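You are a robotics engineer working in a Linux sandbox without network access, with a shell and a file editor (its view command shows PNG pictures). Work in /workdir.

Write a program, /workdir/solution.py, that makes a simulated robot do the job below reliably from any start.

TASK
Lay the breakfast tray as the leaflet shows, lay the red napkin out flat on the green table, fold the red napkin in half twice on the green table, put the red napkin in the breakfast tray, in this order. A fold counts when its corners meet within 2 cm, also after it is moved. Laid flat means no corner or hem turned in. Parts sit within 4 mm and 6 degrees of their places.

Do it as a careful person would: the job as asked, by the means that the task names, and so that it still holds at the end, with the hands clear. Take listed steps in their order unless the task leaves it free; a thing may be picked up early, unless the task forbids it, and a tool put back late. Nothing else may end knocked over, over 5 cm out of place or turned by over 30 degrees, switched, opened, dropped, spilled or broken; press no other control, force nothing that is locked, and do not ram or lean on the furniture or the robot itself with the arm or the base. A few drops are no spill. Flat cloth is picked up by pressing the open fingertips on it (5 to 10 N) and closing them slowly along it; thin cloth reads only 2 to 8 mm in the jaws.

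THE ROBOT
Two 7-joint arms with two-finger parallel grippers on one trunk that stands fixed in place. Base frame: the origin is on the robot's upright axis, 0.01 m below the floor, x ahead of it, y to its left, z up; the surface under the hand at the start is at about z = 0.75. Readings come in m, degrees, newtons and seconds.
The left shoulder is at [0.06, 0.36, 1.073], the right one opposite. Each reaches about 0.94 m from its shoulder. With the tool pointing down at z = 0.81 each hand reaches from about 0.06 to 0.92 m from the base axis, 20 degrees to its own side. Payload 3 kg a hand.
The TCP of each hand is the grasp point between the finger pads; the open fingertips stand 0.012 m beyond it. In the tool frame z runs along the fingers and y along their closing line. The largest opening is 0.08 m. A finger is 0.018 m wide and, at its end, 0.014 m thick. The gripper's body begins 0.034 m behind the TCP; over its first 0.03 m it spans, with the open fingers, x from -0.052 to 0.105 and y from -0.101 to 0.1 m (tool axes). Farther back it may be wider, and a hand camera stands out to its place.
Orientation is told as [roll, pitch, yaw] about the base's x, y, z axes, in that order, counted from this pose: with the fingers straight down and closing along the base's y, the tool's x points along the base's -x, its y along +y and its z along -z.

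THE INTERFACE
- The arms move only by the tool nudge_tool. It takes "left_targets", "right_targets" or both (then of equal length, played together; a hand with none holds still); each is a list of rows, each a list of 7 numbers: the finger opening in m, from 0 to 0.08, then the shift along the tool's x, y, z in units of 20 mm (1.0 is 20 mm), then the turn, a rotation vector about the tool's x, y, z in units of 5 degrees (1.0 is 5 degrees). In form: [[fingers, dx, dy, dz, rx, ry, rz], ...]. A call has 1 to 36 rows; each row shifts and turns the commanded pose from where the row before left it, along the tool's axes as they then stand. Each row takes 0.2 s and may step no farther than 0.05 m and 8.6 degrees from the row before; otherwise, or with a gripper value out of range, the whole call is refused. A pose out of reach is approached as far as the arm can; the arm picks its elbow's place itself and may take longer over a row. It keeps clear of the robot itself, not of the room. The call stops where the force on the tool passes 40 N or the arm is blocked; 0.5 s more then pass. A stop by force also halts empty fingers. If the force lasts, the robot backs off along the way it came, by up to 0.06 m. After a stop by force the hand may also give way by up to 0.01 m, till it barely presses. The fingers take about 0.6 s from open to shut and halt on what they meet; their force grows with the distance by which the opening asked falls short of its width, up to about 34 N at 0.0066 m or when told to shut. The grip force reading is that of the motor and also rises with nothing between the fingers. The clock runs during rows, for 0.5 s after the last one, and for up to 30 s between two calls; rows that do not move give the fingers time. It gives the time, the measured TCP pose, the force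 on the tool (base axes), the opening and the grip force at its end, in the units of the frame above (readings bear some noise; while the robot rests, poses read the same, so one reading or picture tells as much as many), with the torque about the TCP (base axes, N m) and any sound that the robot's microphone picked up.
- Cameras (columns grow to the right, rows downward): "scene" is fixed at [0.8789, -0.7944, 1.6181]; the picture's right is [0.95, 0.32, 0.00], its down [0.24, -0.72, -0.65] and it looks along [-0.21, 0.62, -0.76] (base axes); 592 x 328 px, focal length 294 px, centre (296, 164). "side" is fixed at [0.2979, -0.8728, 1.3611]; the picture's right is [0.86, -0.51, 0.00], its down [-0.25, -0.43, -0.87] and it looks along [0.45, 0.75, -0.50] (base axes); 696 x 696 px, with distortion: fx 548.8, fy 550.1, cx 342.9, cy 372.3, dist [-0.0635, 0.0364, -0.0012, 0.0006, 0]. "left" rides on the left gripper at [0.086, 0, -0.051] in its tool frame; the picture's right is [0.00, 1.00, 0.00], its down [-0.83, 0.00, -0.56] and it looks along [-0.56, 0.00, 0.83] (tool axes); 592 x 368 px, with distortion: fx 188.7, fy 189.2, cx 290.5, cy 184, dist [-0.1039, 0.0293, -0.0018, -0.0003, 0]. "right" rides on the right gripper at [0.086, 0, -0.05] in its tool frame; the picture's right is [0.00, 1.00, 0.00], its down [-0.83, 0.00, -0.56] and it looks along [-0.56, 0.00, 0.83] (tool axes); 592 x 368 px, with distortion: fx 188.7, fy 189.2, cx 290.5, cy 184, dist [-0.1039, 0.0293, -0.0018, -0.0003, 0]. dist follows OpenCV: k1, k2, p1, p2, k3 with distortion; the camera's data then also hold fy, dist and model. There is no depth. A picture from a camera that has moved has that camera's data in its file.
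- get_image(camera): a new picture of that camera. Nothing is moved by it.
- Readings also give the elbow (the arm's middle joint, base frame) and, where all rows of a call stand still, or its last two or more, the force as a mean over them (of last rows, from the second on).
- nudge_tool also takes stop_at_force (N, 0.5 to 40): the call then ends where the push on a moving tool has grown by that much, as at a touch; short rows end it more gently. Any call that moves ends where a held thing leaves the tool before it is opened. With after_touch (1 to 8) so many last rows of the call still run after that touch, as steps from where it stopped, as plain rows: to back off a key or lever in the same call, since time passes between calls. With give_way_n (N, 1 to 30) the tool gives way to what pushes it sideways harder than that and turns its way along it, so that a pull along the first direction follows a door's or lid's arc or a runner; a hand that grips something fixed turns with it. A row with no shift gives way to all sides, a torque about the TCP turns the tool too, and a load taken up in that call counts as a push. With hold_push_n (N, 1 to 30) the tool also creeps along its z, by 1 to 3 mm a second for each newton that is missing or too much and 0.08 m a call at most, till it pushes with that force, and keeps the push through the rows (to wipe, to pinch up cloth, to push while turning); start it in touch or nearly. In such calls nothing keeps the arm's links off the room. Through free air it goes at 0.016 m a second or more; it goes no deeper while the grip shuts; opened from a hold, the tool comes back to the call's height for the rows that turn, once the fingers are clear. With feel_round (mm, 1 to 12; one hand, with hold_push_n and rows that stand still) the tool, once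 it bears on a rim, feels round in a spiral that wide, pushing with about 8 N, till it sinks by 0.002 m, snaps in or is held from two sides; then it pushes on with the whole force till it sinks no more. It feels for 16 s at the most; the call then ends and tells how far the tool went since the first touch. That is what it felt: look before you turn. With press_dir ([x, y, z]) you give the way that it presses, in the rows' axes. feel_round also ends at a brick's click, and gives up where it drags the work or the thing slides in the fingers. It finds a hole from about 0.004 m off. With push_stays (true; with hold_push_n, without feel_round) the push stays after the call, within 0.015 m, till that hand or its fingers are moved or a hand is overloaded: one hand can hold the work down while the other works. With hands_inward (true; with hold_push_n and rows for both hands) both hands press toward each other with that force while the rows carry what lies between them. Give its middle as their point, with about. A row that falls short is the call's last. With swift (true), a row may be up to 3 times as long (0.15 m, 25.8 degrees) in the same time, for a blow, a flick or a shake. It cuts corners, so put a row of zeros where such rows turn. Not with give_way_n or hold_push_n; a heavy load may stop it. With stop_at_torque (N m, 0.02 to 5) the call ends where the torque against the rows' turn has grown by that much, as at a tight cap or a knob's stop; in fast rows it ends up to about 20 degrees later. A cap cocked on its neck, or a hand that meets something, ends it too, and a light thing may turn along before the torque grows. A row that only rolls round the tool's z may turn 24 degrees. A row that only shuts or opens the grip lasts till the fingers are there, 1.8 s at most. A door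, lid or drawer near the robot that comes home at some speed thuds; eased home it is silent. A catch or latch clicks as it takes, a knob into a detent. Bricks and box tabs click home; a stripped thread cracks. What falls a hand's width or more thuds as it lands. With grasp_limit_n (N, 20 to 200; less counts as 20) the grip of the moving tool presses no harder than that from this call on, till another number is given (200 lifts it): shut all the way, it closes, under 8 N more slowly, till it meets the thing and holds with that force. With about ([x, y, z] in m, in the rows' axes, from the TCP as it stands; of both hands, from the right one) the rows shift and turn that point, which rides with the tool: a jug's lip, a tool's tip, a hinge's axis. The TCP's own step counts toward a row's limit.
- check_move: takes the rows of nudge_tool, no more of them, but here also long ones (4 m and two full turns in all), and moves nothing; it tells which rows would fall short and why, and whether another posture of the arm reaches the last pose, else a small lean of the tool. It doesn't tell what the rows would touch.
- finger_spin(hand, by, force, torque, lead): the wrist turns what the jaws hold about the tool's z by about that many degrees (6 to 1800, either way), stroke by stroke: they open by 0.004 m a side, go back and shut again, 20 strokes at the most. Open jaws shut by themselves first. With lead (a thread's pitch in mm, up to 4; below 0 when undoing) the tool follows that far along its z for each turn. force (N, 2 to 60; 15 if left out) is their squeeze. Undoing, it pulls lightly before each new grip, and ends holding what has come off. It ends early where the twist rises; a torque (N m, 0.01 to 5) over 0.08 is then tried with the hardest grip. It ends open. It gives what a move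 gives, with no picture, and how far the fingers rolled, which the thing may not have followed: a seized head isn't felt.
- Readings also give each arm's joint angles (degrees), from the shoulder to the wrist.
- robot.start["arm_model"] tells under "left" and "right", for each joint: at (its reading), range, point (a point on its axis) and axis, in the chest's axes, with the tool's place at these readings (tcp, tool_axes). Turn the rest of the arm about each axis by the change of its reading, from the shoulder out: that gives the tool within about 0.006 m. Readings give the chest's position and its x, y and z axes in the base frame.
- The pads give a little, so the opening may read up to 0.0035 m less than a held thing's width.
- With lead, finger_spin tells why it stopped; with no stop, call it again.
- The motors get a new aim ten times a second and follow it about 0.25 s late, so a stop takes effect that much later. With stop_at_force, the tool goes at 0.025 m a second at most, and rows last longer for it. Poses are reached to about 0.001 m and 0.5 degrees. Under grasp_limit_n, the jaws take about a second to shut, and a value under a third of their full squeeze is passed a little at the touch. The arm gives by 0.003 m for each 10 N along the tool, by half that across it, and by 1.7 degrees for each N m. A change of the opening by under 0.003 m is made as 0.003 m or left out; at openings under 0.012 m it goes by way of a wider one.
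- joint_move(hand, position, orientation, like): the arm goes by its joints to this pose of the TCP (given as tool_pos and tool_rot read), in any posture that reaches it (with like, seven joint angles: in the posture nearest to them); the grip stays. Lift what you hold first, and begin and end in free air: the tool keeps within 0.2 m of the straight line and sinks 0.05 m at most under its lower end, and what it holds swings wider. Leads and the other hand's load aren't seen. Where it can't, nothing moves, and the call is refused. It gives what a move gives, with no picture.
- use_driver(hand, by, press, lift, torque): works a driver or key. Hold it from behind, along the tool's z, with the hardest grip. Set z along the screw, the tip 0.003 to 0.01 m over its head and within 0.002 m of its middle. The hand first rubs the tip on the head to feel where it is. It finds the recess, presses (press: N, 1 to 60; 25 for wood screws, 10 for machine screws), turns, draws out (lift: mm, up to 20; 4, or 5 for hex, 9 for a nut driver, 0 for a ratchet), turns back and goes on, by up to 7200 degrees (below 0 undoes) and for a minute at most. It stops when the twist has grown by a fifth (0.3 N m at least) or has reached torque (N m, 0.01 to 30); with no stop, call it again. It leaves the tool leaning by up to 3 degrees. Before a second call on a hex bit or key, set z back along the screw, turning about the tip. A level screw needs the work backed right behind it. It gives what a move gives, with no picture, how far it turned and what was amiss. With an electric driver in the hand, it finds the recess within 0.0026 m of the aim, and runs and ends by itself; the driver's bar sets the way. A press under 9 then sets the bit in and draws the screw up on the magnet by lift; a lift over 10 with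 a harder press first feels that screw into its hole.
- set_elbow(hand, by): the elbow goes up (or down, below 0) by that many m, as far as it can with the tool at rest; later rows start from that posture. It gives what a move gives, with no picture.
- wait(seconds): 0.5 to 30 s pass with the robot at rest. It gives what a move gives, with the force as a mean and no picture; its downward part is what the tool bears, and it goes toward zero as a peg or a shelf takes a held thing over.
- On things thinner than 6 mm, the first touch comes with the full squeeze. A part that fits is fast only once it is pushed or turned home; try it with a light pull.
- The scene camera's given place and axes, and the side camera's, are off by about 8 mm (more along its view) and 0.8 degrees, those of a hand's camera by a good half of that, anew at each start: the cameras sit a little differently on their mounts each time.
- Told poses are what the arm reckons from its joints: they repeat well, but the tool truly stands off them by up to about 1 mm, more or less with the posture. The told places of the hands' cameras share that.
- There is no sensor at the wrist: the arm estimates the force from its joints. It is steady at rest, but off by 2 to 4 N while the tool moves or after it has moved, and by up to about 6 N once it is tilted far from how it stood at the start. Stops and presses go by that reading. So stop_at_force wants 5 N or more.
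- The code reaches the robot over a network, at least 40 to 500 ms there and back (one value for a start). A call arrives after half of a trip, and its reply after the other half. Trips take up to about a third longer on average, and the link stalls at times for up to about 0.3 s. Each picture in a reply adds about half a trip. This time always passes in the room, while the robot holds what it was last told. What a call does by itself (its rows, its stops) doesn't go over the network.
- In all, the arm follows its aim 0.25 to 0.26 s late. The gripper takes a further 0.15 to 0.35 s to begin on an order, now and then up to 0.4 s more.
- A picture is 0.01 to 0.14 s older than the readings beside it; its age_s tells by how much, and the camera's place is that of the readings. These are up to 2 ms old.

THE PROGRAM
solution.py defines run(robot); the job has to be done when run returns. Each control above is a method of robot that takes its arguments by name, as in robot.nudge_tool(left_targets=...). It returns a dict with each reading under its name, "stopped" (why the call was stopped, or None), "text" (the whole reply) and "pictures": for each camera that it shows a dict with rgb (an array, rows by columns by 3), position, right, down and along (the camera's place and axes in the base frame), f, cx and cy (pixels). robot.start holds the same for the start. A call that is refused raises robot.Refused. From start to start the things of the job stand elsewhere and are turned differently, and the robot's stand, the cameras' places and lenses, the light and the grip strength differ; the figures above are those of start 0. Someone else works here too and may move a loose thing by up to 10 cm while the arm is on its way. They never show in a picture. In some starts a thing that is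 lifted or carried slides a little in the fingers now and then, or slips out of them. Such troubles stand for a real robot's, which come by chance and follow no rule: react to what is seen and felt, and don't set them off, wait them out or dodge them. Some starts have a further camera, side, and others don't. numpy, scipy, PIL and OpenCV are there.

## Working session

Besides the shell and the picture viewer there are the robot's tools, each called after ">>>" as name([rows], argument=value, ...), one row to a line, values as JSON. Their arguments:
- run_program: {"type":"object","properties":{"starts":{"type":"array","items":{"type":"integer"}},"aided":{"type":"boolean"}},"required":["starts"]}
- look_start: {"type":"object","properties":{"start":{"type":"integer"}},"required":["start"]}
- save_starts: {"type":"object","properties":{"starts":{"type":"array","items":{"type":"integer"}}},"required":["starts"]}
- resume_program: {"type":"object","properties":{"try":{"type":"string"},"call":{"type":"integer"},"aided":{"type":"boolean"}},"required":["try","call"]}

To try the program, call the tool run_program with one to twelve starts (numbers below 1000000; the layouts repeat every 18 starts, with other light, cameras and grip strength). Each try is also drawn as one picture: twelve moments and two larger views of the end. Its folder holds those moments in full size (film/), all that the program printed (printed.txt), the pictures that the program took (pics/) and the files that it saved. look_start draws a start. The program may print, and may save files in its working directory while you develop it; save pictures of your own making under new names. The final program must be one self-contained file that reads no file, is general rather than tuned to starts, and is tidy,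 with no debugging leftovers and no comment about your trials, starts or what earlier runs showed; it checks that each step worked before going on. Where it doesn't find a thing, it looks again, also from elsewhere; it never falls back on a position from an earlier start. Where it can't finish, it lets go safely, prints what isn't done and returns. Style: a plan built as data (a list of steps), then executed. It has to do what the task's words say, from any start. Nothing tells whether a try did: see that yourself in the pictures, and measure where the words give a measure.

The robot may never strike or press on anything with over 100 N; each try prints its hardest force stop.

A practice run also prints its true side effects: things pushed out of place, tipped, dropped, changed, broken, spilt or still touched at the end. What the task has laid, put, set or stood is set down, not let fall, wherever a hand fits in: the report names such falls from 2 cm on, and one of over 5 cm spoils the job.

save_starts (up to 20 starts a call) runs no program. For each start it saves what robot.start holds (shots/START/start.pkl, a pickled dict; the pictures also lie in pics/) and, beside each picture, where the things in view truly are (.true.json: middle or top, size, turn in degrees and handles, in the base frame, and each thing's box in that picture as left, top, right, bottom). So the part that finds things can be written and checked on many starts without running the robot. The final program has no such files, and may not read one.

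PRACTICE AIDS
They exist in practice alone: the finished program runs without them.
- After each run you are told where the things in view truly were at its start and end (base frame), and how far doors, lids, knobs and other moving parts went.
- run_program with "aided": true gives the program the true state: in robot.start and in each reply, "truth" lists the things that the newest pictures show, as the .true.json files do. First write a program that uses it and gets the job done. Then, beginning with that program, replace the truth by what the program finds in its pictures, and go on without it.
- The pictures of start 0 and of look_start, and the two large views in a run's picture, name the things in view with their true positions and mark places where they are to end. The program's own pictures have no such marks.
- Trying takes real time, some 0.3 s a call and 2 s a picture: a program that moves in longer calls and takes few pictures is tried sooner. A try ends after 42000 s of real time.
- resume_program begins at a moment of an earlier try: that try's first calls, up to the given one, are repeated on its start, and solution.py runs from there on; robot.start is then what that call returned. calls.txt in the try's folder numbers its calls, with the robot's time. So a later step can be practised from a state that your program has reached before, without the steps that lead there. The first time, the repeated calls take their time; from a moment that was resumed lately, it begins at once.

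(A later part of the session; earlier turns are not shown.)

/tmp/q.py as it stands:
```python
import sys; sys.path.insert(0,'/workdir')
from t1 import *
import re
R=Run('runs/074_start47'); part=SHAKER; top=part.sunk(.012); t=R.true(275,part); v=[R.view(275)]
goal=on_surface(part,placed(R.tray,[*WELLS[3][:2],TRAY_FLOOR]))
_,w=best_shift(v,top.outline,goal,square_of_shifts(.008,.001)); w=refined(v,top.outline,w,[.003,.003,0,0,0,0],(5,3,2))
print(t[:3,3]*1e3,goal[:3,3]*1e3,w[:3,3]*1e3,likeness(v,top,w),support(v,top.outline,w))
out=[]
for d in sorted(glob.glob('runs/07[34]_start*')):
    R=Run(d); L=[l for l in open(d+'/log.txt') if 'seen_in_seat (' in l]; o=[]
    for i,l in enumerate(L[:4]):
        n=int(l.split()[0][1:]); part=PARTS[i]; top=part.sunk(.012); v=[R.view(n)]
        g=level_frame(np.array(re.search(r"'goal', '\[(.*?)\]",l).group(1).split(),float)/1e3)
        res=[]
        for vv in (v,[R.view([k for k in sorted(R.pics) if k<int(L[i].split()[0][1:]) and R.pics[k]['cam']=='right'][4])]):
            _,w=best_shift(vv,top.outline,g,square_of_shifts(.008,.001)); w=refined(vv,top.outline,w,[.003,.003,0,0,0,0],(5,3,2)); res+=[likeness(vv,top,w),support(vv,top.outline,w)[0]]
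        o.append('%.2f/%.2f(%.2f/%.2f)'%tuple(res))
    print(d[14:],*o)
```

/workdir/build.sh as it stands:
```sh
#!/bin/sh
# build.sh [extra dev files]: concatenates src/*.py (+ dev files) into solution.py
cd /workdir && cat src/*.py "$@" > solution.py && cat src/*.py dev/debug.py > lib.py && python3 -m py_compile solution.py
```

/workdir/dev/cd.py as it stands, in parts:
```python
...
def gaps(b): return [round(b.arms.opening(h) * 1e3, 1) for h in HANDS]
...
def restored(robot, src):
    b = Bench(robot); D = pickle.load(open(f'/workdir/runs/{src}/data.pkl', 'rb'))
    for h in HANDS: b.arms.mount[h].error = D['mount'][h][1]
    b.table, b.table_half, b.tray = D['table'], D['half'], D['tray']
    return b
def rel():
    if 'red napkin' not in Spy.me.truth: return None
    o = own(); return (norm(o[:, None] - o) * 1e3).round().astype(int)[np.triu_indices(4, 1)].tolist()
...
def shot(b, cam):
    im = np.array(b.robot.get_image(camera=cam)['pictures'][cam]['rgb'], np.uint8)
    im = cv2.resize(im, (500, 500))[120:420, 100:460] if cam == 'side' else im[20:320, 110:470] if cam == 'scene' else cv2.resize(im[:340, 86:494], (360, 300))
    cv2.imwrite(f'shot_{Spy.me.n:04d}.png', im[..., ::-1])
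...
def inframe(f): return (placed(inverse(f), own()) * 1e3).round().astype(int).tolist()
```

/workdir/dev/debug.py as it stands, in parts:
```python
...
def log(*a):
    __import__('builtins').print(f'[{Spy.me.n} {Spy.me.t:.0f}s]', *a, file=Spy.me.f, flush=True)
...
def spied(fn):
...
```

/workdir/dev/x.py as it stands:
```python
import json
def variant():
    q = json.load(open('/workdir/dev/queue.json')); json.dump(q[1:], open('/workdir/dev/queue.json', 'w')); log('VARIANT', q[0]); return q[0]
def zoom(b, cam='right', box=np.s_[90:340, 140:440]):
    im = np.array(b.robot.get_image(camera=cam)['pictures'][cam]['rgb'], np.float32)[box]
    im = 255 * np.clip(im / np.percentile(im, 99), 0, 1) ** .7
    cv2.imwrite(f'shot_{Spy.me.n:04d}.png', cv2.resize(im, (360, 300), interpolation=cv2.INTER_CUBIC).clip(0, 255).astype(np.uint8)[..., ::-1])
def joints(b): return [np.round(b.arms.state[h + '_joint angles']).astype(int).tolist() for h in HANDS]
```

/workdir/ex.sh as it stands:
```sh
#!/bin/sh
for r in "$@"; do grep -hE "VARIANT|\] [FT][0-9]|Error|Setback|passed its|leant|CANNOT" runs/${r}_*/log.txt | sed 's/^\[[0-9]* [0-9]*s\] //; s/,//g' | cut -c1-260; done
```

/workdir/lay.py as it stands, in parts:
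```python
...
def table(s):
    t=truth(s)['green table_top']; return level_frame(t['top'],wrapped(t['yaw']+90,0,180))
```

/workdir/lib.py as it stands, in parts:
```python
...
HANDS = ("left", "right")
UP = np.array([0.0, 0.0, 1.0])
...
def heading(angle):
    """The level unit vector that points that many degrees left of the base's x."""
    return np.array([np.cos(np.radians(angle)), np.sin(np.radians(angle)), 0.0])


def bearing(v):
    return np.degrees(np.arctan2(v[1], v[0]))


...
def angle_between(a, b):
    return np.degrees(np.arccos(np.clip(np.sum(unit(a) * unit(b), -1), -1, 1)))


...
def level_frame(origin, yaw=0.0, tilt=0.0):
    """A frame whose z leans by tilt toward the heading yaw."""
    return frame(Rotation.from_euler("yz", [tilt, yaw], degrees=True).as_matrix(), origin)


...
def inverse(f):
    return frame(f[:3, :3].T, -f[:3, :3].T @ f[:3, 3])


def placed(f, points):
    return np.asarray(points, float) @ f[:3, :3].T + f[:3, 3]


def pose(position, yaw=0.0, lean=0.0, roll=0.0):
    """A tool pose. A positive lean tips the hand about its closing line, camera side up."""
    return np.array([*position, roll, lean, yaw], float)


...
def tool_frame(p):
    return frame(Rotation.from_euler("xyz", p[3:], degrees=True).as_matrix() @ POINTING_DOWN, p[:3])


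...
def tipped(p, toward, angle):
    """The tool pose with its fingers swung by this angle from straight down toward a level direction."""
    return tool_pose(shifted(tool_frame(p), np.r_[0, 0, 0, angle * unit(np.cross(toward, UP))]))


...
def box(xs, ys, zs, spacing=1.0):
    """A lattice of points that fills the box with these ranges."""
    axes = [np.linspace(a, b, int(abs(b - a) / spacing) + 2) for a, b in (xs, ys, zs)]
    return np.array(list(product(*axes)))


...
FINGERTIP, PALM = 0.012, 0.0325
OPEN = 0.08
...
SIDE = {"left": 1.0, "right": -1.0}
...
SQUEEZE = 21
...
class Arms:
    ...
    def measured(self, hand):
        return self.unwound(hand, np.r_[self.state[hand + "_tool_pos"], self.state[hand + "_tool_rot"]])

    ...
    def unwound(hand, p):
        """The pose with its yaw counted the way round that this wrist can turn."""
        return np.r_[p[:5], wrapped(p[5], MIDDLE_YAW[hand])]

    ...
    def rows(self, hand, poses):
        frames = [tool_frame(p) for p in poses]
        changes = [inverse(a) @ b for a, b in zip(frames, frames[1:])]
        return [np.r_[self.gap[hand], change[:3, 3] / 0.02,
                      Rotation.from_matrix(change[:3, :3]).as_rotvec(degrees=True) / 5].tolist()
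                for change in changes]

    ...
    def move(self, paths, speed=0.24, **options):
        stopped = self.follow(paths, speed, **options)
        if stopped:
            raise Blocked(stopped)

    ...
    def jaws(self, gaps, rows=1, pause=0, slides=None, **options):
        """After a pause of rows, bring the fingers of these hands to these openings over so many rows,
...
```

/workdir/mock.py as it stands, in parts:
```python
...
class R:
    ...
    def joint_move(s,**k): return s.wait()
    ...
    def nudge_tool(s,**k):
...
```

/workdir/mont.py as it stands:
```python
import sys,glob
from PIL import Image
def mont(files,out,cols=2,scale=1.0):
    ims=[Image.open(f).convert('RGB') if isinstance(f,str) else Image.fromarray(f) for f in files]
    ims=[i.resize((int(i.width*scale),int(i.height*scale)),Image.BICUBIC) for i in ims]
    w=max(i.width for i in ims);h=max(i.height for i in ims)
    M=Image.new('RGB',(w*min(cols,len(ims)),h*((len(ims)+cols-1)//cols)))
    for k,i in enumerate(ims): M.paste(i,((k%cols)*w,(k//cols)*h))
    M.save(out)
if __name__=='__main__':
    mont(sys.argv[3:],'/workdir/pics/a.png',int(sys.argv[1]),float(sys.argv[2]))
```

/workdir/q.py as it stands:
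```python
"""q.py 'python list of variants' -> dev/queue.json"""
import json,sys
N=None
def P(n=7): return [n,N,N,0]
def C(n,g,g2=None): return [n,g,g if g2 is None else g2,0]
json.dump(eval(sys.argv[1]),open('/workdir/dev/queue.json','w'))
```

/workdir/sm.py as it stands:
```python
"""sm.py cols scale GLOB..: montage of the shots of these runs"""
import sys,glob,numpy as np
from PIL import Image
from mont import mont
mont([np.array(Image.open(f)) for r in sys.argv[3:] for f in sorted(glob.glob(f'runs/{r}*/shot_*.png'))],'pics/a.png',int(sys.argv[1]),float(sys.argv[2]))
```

View /workdir/pics/a.png

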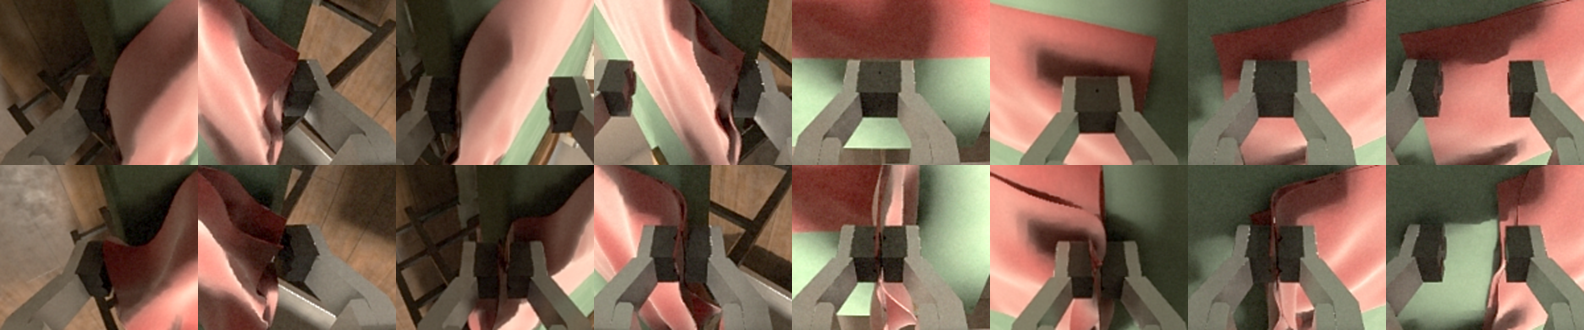

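```bash
cd /workdir
cat > dev/e19.py <<'E'
def slanted(hand, point, ahead, rho, psi=0):
    return tipped(pose(point, ahead - SIDE[hand] * (90 + psi)), heading(ahead - SIDE[hand] * psi), rho)
def by_pad(hand, p, gap, depth, finger):
    return np.r_[p[:3] - tool_frame(p)[:3, :3] @ [0, finger * SIDE[hand] * gap / 2, FINGERTIP - depth], p[3:]]
def run(robot):
    P = variant(); b = restored(robot, P.get('src', '034_start7')); a = b.arms
    y0 = P.get('y0', np.clip(-b.table[1, 3], -.05, .2)); E = b.table @ level_frame([-b.table_half[0] + P.get('dx', 0), y0, 0]); ahead = bearing(E[:, 0])
    W = P.get('W', .091); far = P.get('far', .351); D = P.get('D', .016); lat = P.get('lat', .02)
    def note(tag, cams=HANDS, off=0):
        for c in cams: zoom(b, c, np.s_[190:315, int(215 - off * SIDE[c]):int(365 - off * SIDE[c])]) if c in HANDS else shot(b, c)
        log('T1', tag, inframe(E), gaps(b), joints(b) if P.get('j') else '')
    def pad(h, x, z, rho, g=80):
        pt = placed(E, [x / 1e3, SIDE[h] * (W - lat), z / 1e3])
        for r in np.arange(rho, -1, -.5):
            p = by_pad(h, slanted(h, pt, ahead, r), g / 1e3, 0, -1); B = placed(tool_frame(p), box((-0.019, 0.019), (-0.104, 0.104), (-0.09, -0.034), 0.008))
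            if np.maximum(B[:, 0] - P.get('slab', .165), B[:, 2] - P.get('slabz', .744)).min() > 0: break
        if placed(tool_frame(p), [0, SIDE[h] * g / 2e3, FINGERTIP])[2] < b.top + .003: return pad(h, x, z + .5, rho, g)
        pad.r = r
        return p
    def glide(w0, w1, n):
        ws = np.linspace(w0, w1, n + 1); T = {}
        for h in HANDS:
            ps = [a.aim[h]] + [a.unwound(h, pad(h, *w)) for w in ws[1:]]; R = np.array(a.rows(h, ps)); R[:, 0] = ws[1:, 3] / 1e3; T[h + '_targets'] = R.tolist(); a.aim[h] = ps[-1]; a.gap[h] = w1[3] / 1e3
        a.state = robot.nudge_tool(**T, grasp_limit_n=SQUEEZE)
    a.gap.update(dict.fromkeys(HANDS, OPEN))
    a.move({h: [pose(placed(E, [.1, SIDE[h] * max(W, .15), .15]), ahead - SIDE[h] * 90)] for h in HANDS})
    for h in HANDS:
        p = pad(h, -20, 100, 45) + [0, SIDE[h] * .02 * (W < .1), 0, 0, 0, 0]
        a.state = robot.joint_move(hand=h, position=p[:3].tolist(), orientation=p[3:].tolist(), like=[10, 30, 40, 156, -120, 60, 70]); a.aim[h] = a.measured(h)
    w0 = P['legs'][0]; a.move({h: [pad(h, *w0)] for h in HANDS}, .12)
    for *w, n, pic in P['legs'][1:]:
        glide(w0, w, n); w0 = w
        if pic: note('r%d' % pad.r, off=w[3])
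    if P.get('stop'): return
    start = {h: placed(inverse(E), placed(tool_frame(a.aim[h]), [0, 0, FINGERTIP])) for h in HANDS}; rho = {h: angle_between(tool_frame(a.aim[h])[:3, 2], -UP) for h in HANDS}
    zend, rend = P.get('zend', .012), P.get('rend', 20)
    def arc(h, t):
        x0, x1 = start[h][0], far - D - P.get('more', .004); k = P.get('round', .4)
        u = k * (1 - np.cos(np.pi * t)) / 2 + (1 - k) * t; v = k * np.sin(np.pi * t) + (1 - k) * (1 - abs(2 * t - 1))
        base = start[h][2] + (zend - start[h][2]) * t
        pt = placed(E, [x0 + (x1 - x0) * u, start[h][1] + SIDE[h] * P.get('taut', 0) * min(4 * t, 1), base + (P.get('apex', .15) - base) * v])
        return by_pad(h, slanted(h, pt, ahead, np.interp(t, (0, .35, .7, 1), (rho[h], 0, 0, -rend))), 0, 0, 0)
    ts = np.linspace(0, 1, 17)
    a.move({h: [arc(h, t) for t in ts[1:9]] for h in HANDS}, .08); note('apex', ())
    a.move({h: [arc(h, t) for t in ts[9:]] for h in HANDS}, .08); note('down', ('right',))
    g2 = .016
    a.jaws(dict.fromkeys(HANDS, g2), 5, 0, {h: SIDE[h] * g2 / 2 for h in HANDS}); note('open', ())
    a.move({h: [a.aim[h] + np.r_[P.get('off', .035) * heading(ahead), 0, 0, 0]] for h in HANDS}, .04); note('off', ('right',))
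    a.move({h: [pose(a.aim[h][:3] + [-.08, SIDE[h] * .05, .2], -SIDE[h] * 90)] for h in HANDS}, .2)
    log('T2', inframe(E), rel())
run = spied(run)
E
./build.sh dev/debug.py dev/cd.py dev/x.py dev/e19.py; python3 q.py "[dict(stop=1,legs=[(-28,20,35,80),(-26,-16,35,80,4,0),(-4,-28,35,80,5,0),(-10,-14,35,80,3,0),(-8,4,35,80,4,0),(-8,4,28,26,10,1),(-2,4,5,24,6,1),(18,8,5,0,8,1)]), dict(stop=1,legs=[(-28,20,35,80),(-26,-16,35,80,4,0),(-4,-28,35,80,5,0),(-10,-14,35,80,3,0),(-8,4,40,80,4,0),(-8,6,35,30,10,1),(-2,14,30,14,6,1),(8,22,25,0,6,1)])]"
```

```text
(no output)
```

>>> resume_program(try="121_start7", call=385, aided=true)

```text
start 7: the program ran to its end; ended at 760 s after 20 calls; force stops 0; side effects: red napkin is still touched; picture: runs/129_start7/film.png
truly, at the start (base frame, m): blue juice glass middle [0.682, 0.247, 0.79], turned -34.0 degrees; white egg cup middle [0.599, 0.129, 0.775], turned 44.0 degrees; small honey jar middle [0.743, 0.006, 0.772], turned -94.0 degrees; salt shaker middle [0.455, 0.145, 0.781], turned -88.0 degrees; white egg middle [0.517, 0.248, 0.768], turned 46.0 degrees; red napkin middle [0.606, -0.141, 0.769], its own corners [[0.62, -0.041, 0.756], [0.515, -0.115, 0.753], [0.532, -0.257, 0.749], [0.705, -0.144, 0.749]], 31% lying open; green table top [0.658, -0.129, 0.749], turned -88.0 degrees; breakfast tray top [0.488, -0.461, 0.755], turned -88.0 degrees; egg rest middle [0.391, 0.27, 0.756], turned -88.0 degrees; breakfast tray middle [0.522, -0.46, 0.758], turned -88.0 degrees
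truly, at the end (base frame, m): blue juice glass middle [0.638, -0.375, 0.796], turned -35.0 degrees; white egg cup middle [0.641, -0.434, 0.781], turned -61.0 degrees; small honey jar middle [0.644, -0.491, 0.778], turned -49.0 degrees; salt shaker middle [0.646, -0.544, 0.787], turned -43.0 degrees; white egg middle [0.641, -0.434, 0.819], turned -148.0 degrees; red napkin middle [0.462, -0.002, 0.752], its own corners [[0.323, -0.104, 0.769], [0.645, -0.076, 0.749], [0.64, -0.085, 0.749], [0.322, -0.073, 0.767]], 46% lying open; green table top [0.658, -0.129, 0.749], turned -88.0 degrees; breakfast tray top [0.488, -0.462, 0.755], turned -88.0 degrees; egg rest middle [0.391, 0.27, 0.756], turned -88.0 degrees; breakfast tray middle [0.522, -0.46, 0.758], turned -88.0 degrees
```

>>> resume_program(try="121_start7", call=385, aided=true)

```text
start 7: the program ran to its end; ended at 759 s after 20 calls; force stops 0; side effects: red napkin is still touched; picture: runs/130_start7/film.png
truly, at the start (base frame, m): blue juice glass middle [0.682, 0.247, 0.79], turned -34.0 degrees; white egg cup middle [0.599, 0.129, 0.775], turned 44.0 degrees; small honey jar middle [0.743, 0.006, 0.772], turned -94.0 degrees; salt shaker middle [0.455, 0.145, 0.781], turned -88.0 degrees; white egg middle [0.517, 0.248, 0.768], turned 46.0 degrees; red napkin middle [0.606, -0.141, 0.769], its own corners [[0.62, -0.041, 0.756], [0.515, -0.115, 0.753], [0.532, -0.257, 0.749], [0.705, -0.144, 0.749]], 31% lying open; green table top [0.658, -0.129, 0.749], turned -88.0 degrees; breakfast tray top [0.488, -0.461, 0.755], turned -88.0 degrees; egg rest middle [0.391, 0.27, 0.756], turned -88.0 degrees; breakfast tray middle [0.522, -0.46, 0.758], turned -88.0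 degrees
truly, at the end (base frame, m): blue juice glass middle [0.638, -0.375, 0.796], turned -35.0 degrees; white egg cup middle [0.641, -0.434, 0.781], turned -61.0 degrees; small honey jar middle [0.644, -0.491, 0.778], turned -49.0 degrees; salt shaker middle [0.646, -0.544, 0.787], turned -43.0 degrees; white egg middle [0.641, -0.434, 0.819], turned -148.0 degrees; red napkin middle [0.469, -0.011, 0.752], its own corners [[0.309, -0.103, 0.779], [0.656, -0.086, 0.749], [0.658, -0.09, 0.75], [0.306, -0.101, 0.787]], 49% lying open; green table top [0.658, -0.129, 0.749], turned -88.0 degrees; breakfast tray top [0.488, -0.462, 0.755], turned -88.0 degrees; egg rest middle [0.391, 0.27, 0.756], turned -88.0 degrees; breakfast tray middle [0.522, -0.46, 0.758], turned -88.0 degrees
```

```bash
cd /workdir; ./ex.sh 129 130; python3 sm.py 6 .72 129 130
```

```text
VARIANT {'stop': 1 'legs': [[-28 20 35 80] [-26 -16 35 80 4 0] [-4 -28 35 80 5 0] [-10 -14 35 80 3 0] [-8 4 35 80 4 0] [-8 4 28 26 10 1] [-2 4 5 24 6 1] [18 8 5 0 8 1]]}
T1 r28 [[-13 -90 10] [350 -86 0] [352 -90 1] [-12 -89 19]] [25.5 26.6] 
T1 r5 [[-5 -90 14] [350 -86 0] [352 -90 1] [0 -87 27]] [23.4 23.4] 
T1 r5 [[17 -91 20] [340 -75 0] [335 -84 0] [17 -60 18]] [3.8 2.4] 
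VARIANT {'stop': 1 'legs': [[-28 20 35 80] [-26 -16 35 80 4 0] [-4 -28 35 80 5 0] [-10 -14 35 80 3 0] [-8 4 40 80 4 0] [-8 6 35 30 10 1] [-2 14 30 14 6 1] [8 22 25 0 6 1]]}
T1 r35 [[-13 -90 11] [350 -86 0] [352 -90 1] [-14 -90 18]] [29.7 30.4] 
T1 r30 [[-7 -89 22] [350 -86 0] [352 -90 1] [-7 -88 29]] [12.9 12.6] 
T1 r25 [[3 -90 30] [350 -86 0] [352 -90 1] [0 -88 38]] [2.1 2.1] 
```

View /workdir/pics/a.png

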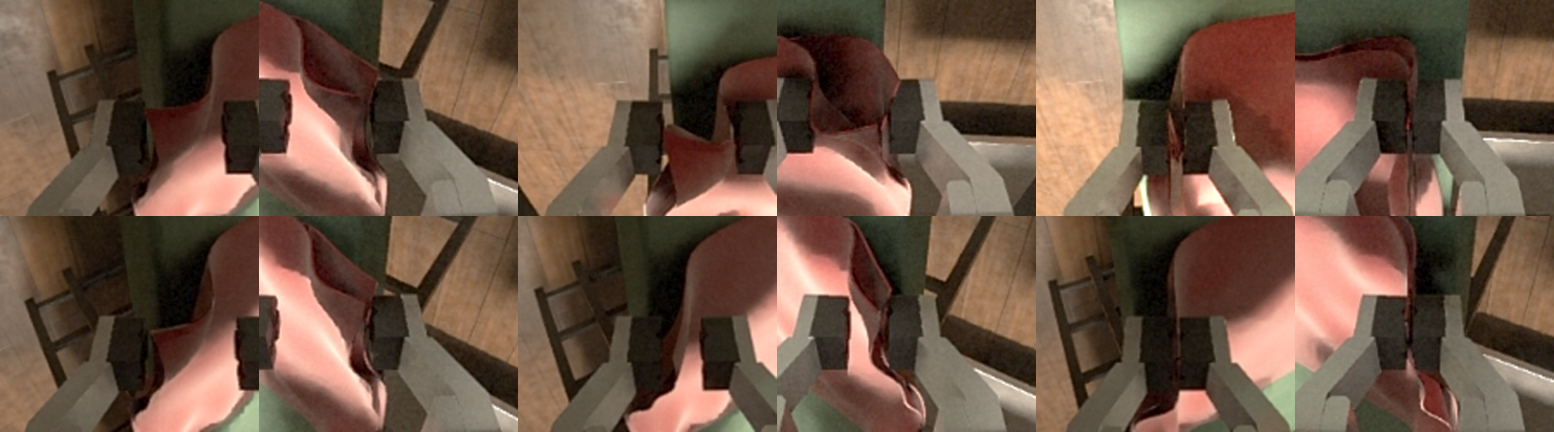

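```bash
cd /workdir
cat t26.py | head -30; cat tc.py | head -30; cat dev/r5.py; cat mock.py
```

```text
"""t26.py RUN_startN..: flatness measures of nearly flat states against the truth"""
from t23 import *
def allstates(d):
    last=None
    for l in open(f'runs/{d}/log.txt'):
        if '] sheet' in l and '[[' in l:
            m=re.search(r'sheet \[(.*?)\] (\d+) (\(.*\))',l); o,op,top=ast.literal_eval(m.group(3)); last=(int(l.split()[0][1:]),np.array(o),op,top)
        elif ('HANG2' in l or 'hang_by_one' in l or 'FLAT' in l or 'TWIST' in l) and last: yield last; last=None
for d in sys.argv[1:]:
    R,b=after_tray(d)
    for n,o,op,top in allstates(d):
        if op<.95: continue
        s=sheet_at(R,b,n); o=placed(b.table,o/1e3); q=s.quadrangle(0); sp=(q.sides[:2]+q.sides[2:])/2
        shown=s.chart.read(s.chart.count["red"], q.corners + 0.006 * unit(s.middle - q.corners)) > 0
        j=cdist(q.corners,o).argmin(1); inw=norm((q.corners-o[j])[:,:2]); k=inw.argmax(); kb=q.bluntness.argmax()
        f='+' if np.cross(o[1]-o[0],o[2]-o[1])[2]>0 else '-'
        print(d[9:],n,op,f,'FLAT' if is_flat(s) else '    ',f'sp{sp.min()*1e3:.0f},{sp.mean()*1e3:.0f} st{q.stray*1e3:.0f} bl{q.bluntness[kb]*1e3:.0f}{"s" if shown[kb] else ""} c{j[k]+1}{"" if k==kb else "!"} in{inw[k]*1e3:.0f} z{(o[j[k],2]-b.top)*1e3:.0f}',flush=True)
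import sys
from rv import *
class B: pass
def sheets(d):
    R=Run(d); b=B(); b.table,b.table_half,b.tray=R.table,R.half,R.tray; b.top=R.table[2,3]
    for f in sorted(glob.glob(d+'/mask_*.npz')):
        n=int(f[-8:-4]); yield n,b,Sheet(b,[R.view(n-1),R.view(n)]),np.load(f)['own']
if __name__=='__main__':
  for d in sys.argv[1:]:
    for n,b,s,own in sheets('runs/'+d):
        print(d,n,round(s.share,3),[(round(c.angle),round(c.bluntness*1e3),round(1e3*norm((own-c.point)[:,:2]).min())) for c in s.corners if c.angle<112])
import random, resource
chance = random.SystemRandom().random
def zoom(b, cam):
    im = np.array(b.robot.get_image(camera=cam)['pictures'][cam]['rgb'], np.float32)[130:320, 176:404]
    im = 255 * np.clip(im / np.percentile(im, 99), 0, 1) ** .7
    cv2.imwrite(f'shot_{Spy.me.n:04d}.png', cv2.resize(im, (360, 300), interpolation=cv2.INTER_CUBIC).clip(0, 255).astype(np.uint8)[..., ::-1])
MODE = []
_take3 = Lift.take
def _take4(l, *a, **k):
    if MODE: log('F0', inlift(l))
    _take3(l, *a, **k)
Lift.take = _take4
_jaws = Arms.jaws
def _jaws2(a, *x, **k):
    if k.get('grasp_limit_n') == 200: log('STALL', gaps(BENCH[-1]))
    _jaws(a, *x, **k)
Arms.jaws = _jaws2
VARIANTS = 'BC'
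def gather(l):
    b, a = l.bench, l.arms; to = lambda g: dict.fromkeys(HANDS, g); O = [h for h in HANDS if l.pinches[h].reads[0] > .002][0]
    l.slide_fingers(to(.022), 8, 7, hold_push_n=PINCH_PUSH, grasp_limit_n=SQUEEZE); zoom(b, O); log('FS', O, inlift(l), gaps(b))
    l.rise(.017, .02)
    if MODE[0] == 'C':
        a.jaws(to(.0035), 4); log('FL', gaps(b))
        if max(gaps(b)) < 8: l.rise(-.011, .02); log('FD', gaps(b), [round(float(a.measured(h)[2] - b.top) * 1e3, 1) for h in HANDS], [float(a.force(h)[2]) for h in HANDS])
    a.jaws(to(0.0), 4); zoom(b, O); log('F1', inlift(l), gaps(b))
_lead = Lift.lead
def _lead2(l, *p, **k):
    _lead(l, *p, **k)
    if MODE and p[-1][2] == FOLDING_HEIGHT: log('FH', inlift(l), gaps(l.bench))
Lift.lead = _lead2
_fold = fold_napkin
def fold_napkin(b, fold):
    second = fold.width < NAPKIN; MODE[:] = [os.environ.get('V') or VARIANTS[int(chance() * len(VARIANTS))]]
    if second: fold = fold._replace(closing=gather)
    log('FOLD', 1 + second, len(b.tried), MODE[0])
    try: _fold(b, fold)
    finally: log('FOLDED', rel()); MODE[:] = []
_judge = judge_fold
def judge_fold(b, sheet, fold):
    second = fold.width < NAPKIN; ok = False; intray = len(sheet.views) == 1
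    try: _judge(b, sheet, fold); ok = True
    except Undone:
        if intray or second and max(rel()) <= 20: ok = 'kept'
        else: raise
    finally:
        q = sheet.quadrangle(b.creases[0]); log('CHECK', 1 + second + intray, ok, (q.sides * 1e3).round().astype(int), round(q.stray * 1e3), (q.bluntness * 1e3).round().astype(int), rel())
        if second:
            f = level_frame(at_height(q.corners.mean(axis=0), b.top), b.creases[0]); log('GEOM', round(wrapped(b.creases[1] - b.creases[0])), inframe(f), (placed(inverse(f), q.corners)[:, :2] * 1e3).round().astype(int).tolist())
def kshot(b, cam, pt):
    v = b.arms.look(cam); x, y = v.project(pt); im = cv2.getRectSubPix(v.rgb, (120, 120), (float(x), float(y)))
    im = 255 * np.clip(im / np.percentile(im, 99), 0, 1); log('KSHOT', rel())
    cv2.imwrite(f'corner_{Spy.me.n:04d}.png', cv2.resize(im, (240, 240), interpolation=cv2.INTER_CUBIC).clip(0, 255).astype(np.uint8)[..., ::-1])
_draw = draw_over_rim
def draw_over_rim(b, sheet, entered):
    k = at_height(own().mean(axis=0), b.top); way = bearing(entered[:, 0]); b.arms.gap['left'] = OPEN
    for z, d, lean in ((.04, .055, 0), (.05, -.02, -25)):
        b.send('left', pose(k + z * UP + d * heading(way), way, lean), height=.1); kshot(b, 'left', k + .01 * heading(way))
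    b.travel({'left': b.parked('left')}); _draw(b, Sheet(b, look_down(b, level_frame(sheet.middle))), entered)
trace('turn_on_table', lambda r, b, s, t: ('TWIST', r, round(t)))
LAST = []
_look = look_at_napkin
def look_at_napkin(b): LAST[:] = [_look(b)]; return LAST[0]
_put = put_napkin_in_tray
def put_napkin_in_tray(b):
    _put(b); k = at_height(own().mean(axis=0), b.top + TRAY_FLOOR); y = bearing(b.tray[:, 0])
    b.send('right', pose(k + .04 * UP + .055 * heading(y), y), height=.1); kshot(b, 'right', k); log('CYCLE', rel()); log('RSS', resource.getrusage(0).ru_maxrss // 1000); raise Undone('again')
trace('slide_packet', lambda r, b, p, *g: (inframe(g[-1]), rel()))
trace('draw_over_rim', lambda r, b, s, g: (inframe(g), rel()))
trace('pull_taut', lambda r, b, e, l: (r, round(1e3 * l), rel()))
trace('hang_by_one_corner', before=lambda b, s: '')
trace('spread_napkin', lambda r, b: ('FLAT', nap(b)))
_hang = hang_by_two_corners
def hang_by_two_corners(b, l, lane, drape, taut):
    calm = taut
    log('HANG2', 'calm' if calm else 'taut' if taut else 'slack', round(lane[3])); _hang(b, l, lane, drape, calm)
LIMIT = 2800
time_limit(LIMIT); retrace()
_fh = free_hands
def free_hands(b):
    _fh(b)
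    if Spy.me.t > LIMIT + 50 or os.path.exists('/workdir/dev/STOP'): raise TimeUp
run = spied(run)
"""smoke test of the napkin stage of solution.py with a kinematic fake robot"""
import os,sys,pickle,numpy as np,cv2,inspect
os.makedirs('/tmp/mock',exist_ok=True); sys.path.insert(0,'/workdir'); os.chdir('/tmp/mock')
import solution as S
from solution import *
D=pickle.load(open('/workdir/runs/015_start8/data.pkl','rb')); P0=[p for p in D['pics'].values() if p['cam']=='left'][0]
def rect(f,x0,x1,w): return placed(f,[[x1,w/2,0],[x0,w/2,0],[x0,-w/2,0],[x1,-w/2,0]])
class R:
    class Refused(Exception): pass
    def __init__(s):
        s.f={h:tool_frame(pose([.5,.25*SIDE[h],1.0])) for h in HANDS}; s.g=dict.fromkeys(HANDS,.08); s.cloth=rect(D['table']@level_frame([-.14,.1,0]),-.1,.1,.3); s.start=s.wait()
        K=np.array([[P0['f'],0,P0['cx']-.5],[0,P0['fy'],P0['cy']-.5],[0,0,1]]); px=np.indices((368,592))[::-1].reshape(2,-1).T.astype(float)
        s.rays=np.c_[cv2.undistortPoints(px[:,None],K,np.array(P0['dist'],float))[:,0],np.ones(len(px))]
    def wait(s,**k):
        r={'time_s':0,'text':'time_s','stopped':None,'chest axes':np.eye(3),'chest position':[0,0,1.073],'truth':[dict(name='red napkin',own_corners=s.cloth,lies_open=1,centre=s.cloth.mean(0),top_z=.75)]}
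        for h in HANDS: p=tool_pose(s.f[h]); r.update({h+'_tool_pos':p[:3],h+'_tool_rot':p[3:],h+'_finger_gap':max(s.g[h],.003),h+'_force':[0,0,0],h+'_elbow':[.1,.36*SIDE[h],1.3],h+'_joint angles':[0]*7})
        return r
    def joint_move(s,**k): return s.wait()
    def set_elbow(s,**k): return s.wait()
    def check_move(s,**k): return {'text':''}
    def nudge_tool(s,**k):
        n={len(k[h+'_targets']) for h in HANDS if h+'_targets' in k}; assert len(n)==1 and 0<max(n)<=36
        for h in HANDS:
            f0=s.f[h]
            for r in k.get(h+'_targets',[]):
                r=np.array(r); m=3 if k.get('swift') else 1; assert 0<=r[0]<=.08 and norm(r[1:4])*.02<=.05*m and norm(r[4:])*5<=8.6*m,r
                s.g[h]=r[0]; s.f[h]=s.f[h]@frame(Rotation.from_rotvec(r[4:]*5,degrees=True).as_matrix(),r[1:4]*.02)
            if h+'_targets' in k and k.get('hold_push_n') and s.g[h]==.08: s.cloth=placed(s.f[h]@inverse(f0),s.cloth)
        return s.wait()
    def get_image(s,camera):
        h=camera if camera in HANDS else 'left'; t,e=D['mount'][h]; c=s.f[h]@t; ct=c@shifted(np.eye(4),e); d=s.rays@ct[:3,:3].T
        p=ct[:3,3]+d*((D['table'][2,3]-ct[2,3])/np.minimum(d[:,2],-1e-3))[:,None]; im=np.full((len(p),3),120,np.uint8)
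        for q,col in ((rect(D['table'],-.35,.35,.99),(100,130,95)),(rect(D['tray'],-.158,.158,.248),(140,80,45)),(rect(D['table']@level_frame([.2,-.2,0]),-.1,.1,.42),(220,210,200)),(s.cloth,(200,50,50))):
            im[np.all([np.cross(b-a,p-a)[:,2]>0 for a,b in zip(q,np.roll(q,-1,0))],0)]=col
        r=s.wait(); r['pictures']={camera:dict({k:P0[k] for k in ('f','fy','cx','cy','dist')},rgb=im.reshape(368,592,3),position=c[:3,3],right=c[:3,0],down=c[:3,1],along=c[:3,2])}; return r
r=R()
def bearings(b):
    for h in HANDS: b.arms.mount[h].error=D['mount'][h][1]
    b.table,b.table_half,b.tray=D['table'],D['half'],D['tray']; b.map_table(b.look_from_above())
_lay=Lift.lay
def lay(l,lane,d,*a): _lay(l,lane,d,*a); r.cloth=rect(level_frame([*lane[:2],l.bench.top],lane[3]),.015-d.length,.015,.185 if d.width==SECOND_FOLD.drape.width else .371)
Lift.lay=lay
_un=Lift.check
def un(l,*a):
    _un(l,*a)
    if len(l.pinches)==1: r.cloth=rect(D['tray']@level_frame([-.03,0,0],45),-.09,.09,.18)
Lift.check=un
S.PLAN[:]=[Step('b',bearings,(),1)]+[s._replace(attempts=2) for s in S.PLAN if 'napkin' in s.name and 'off' not in s.name]
S.run(r)
if os.path.exists('log.txt'): os.system("grep -A12 -E 'Traceback' log.txt | tail -8; grep -E 'PRINT|END' log.txt | cut -c1-150; rm log.txt")
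```

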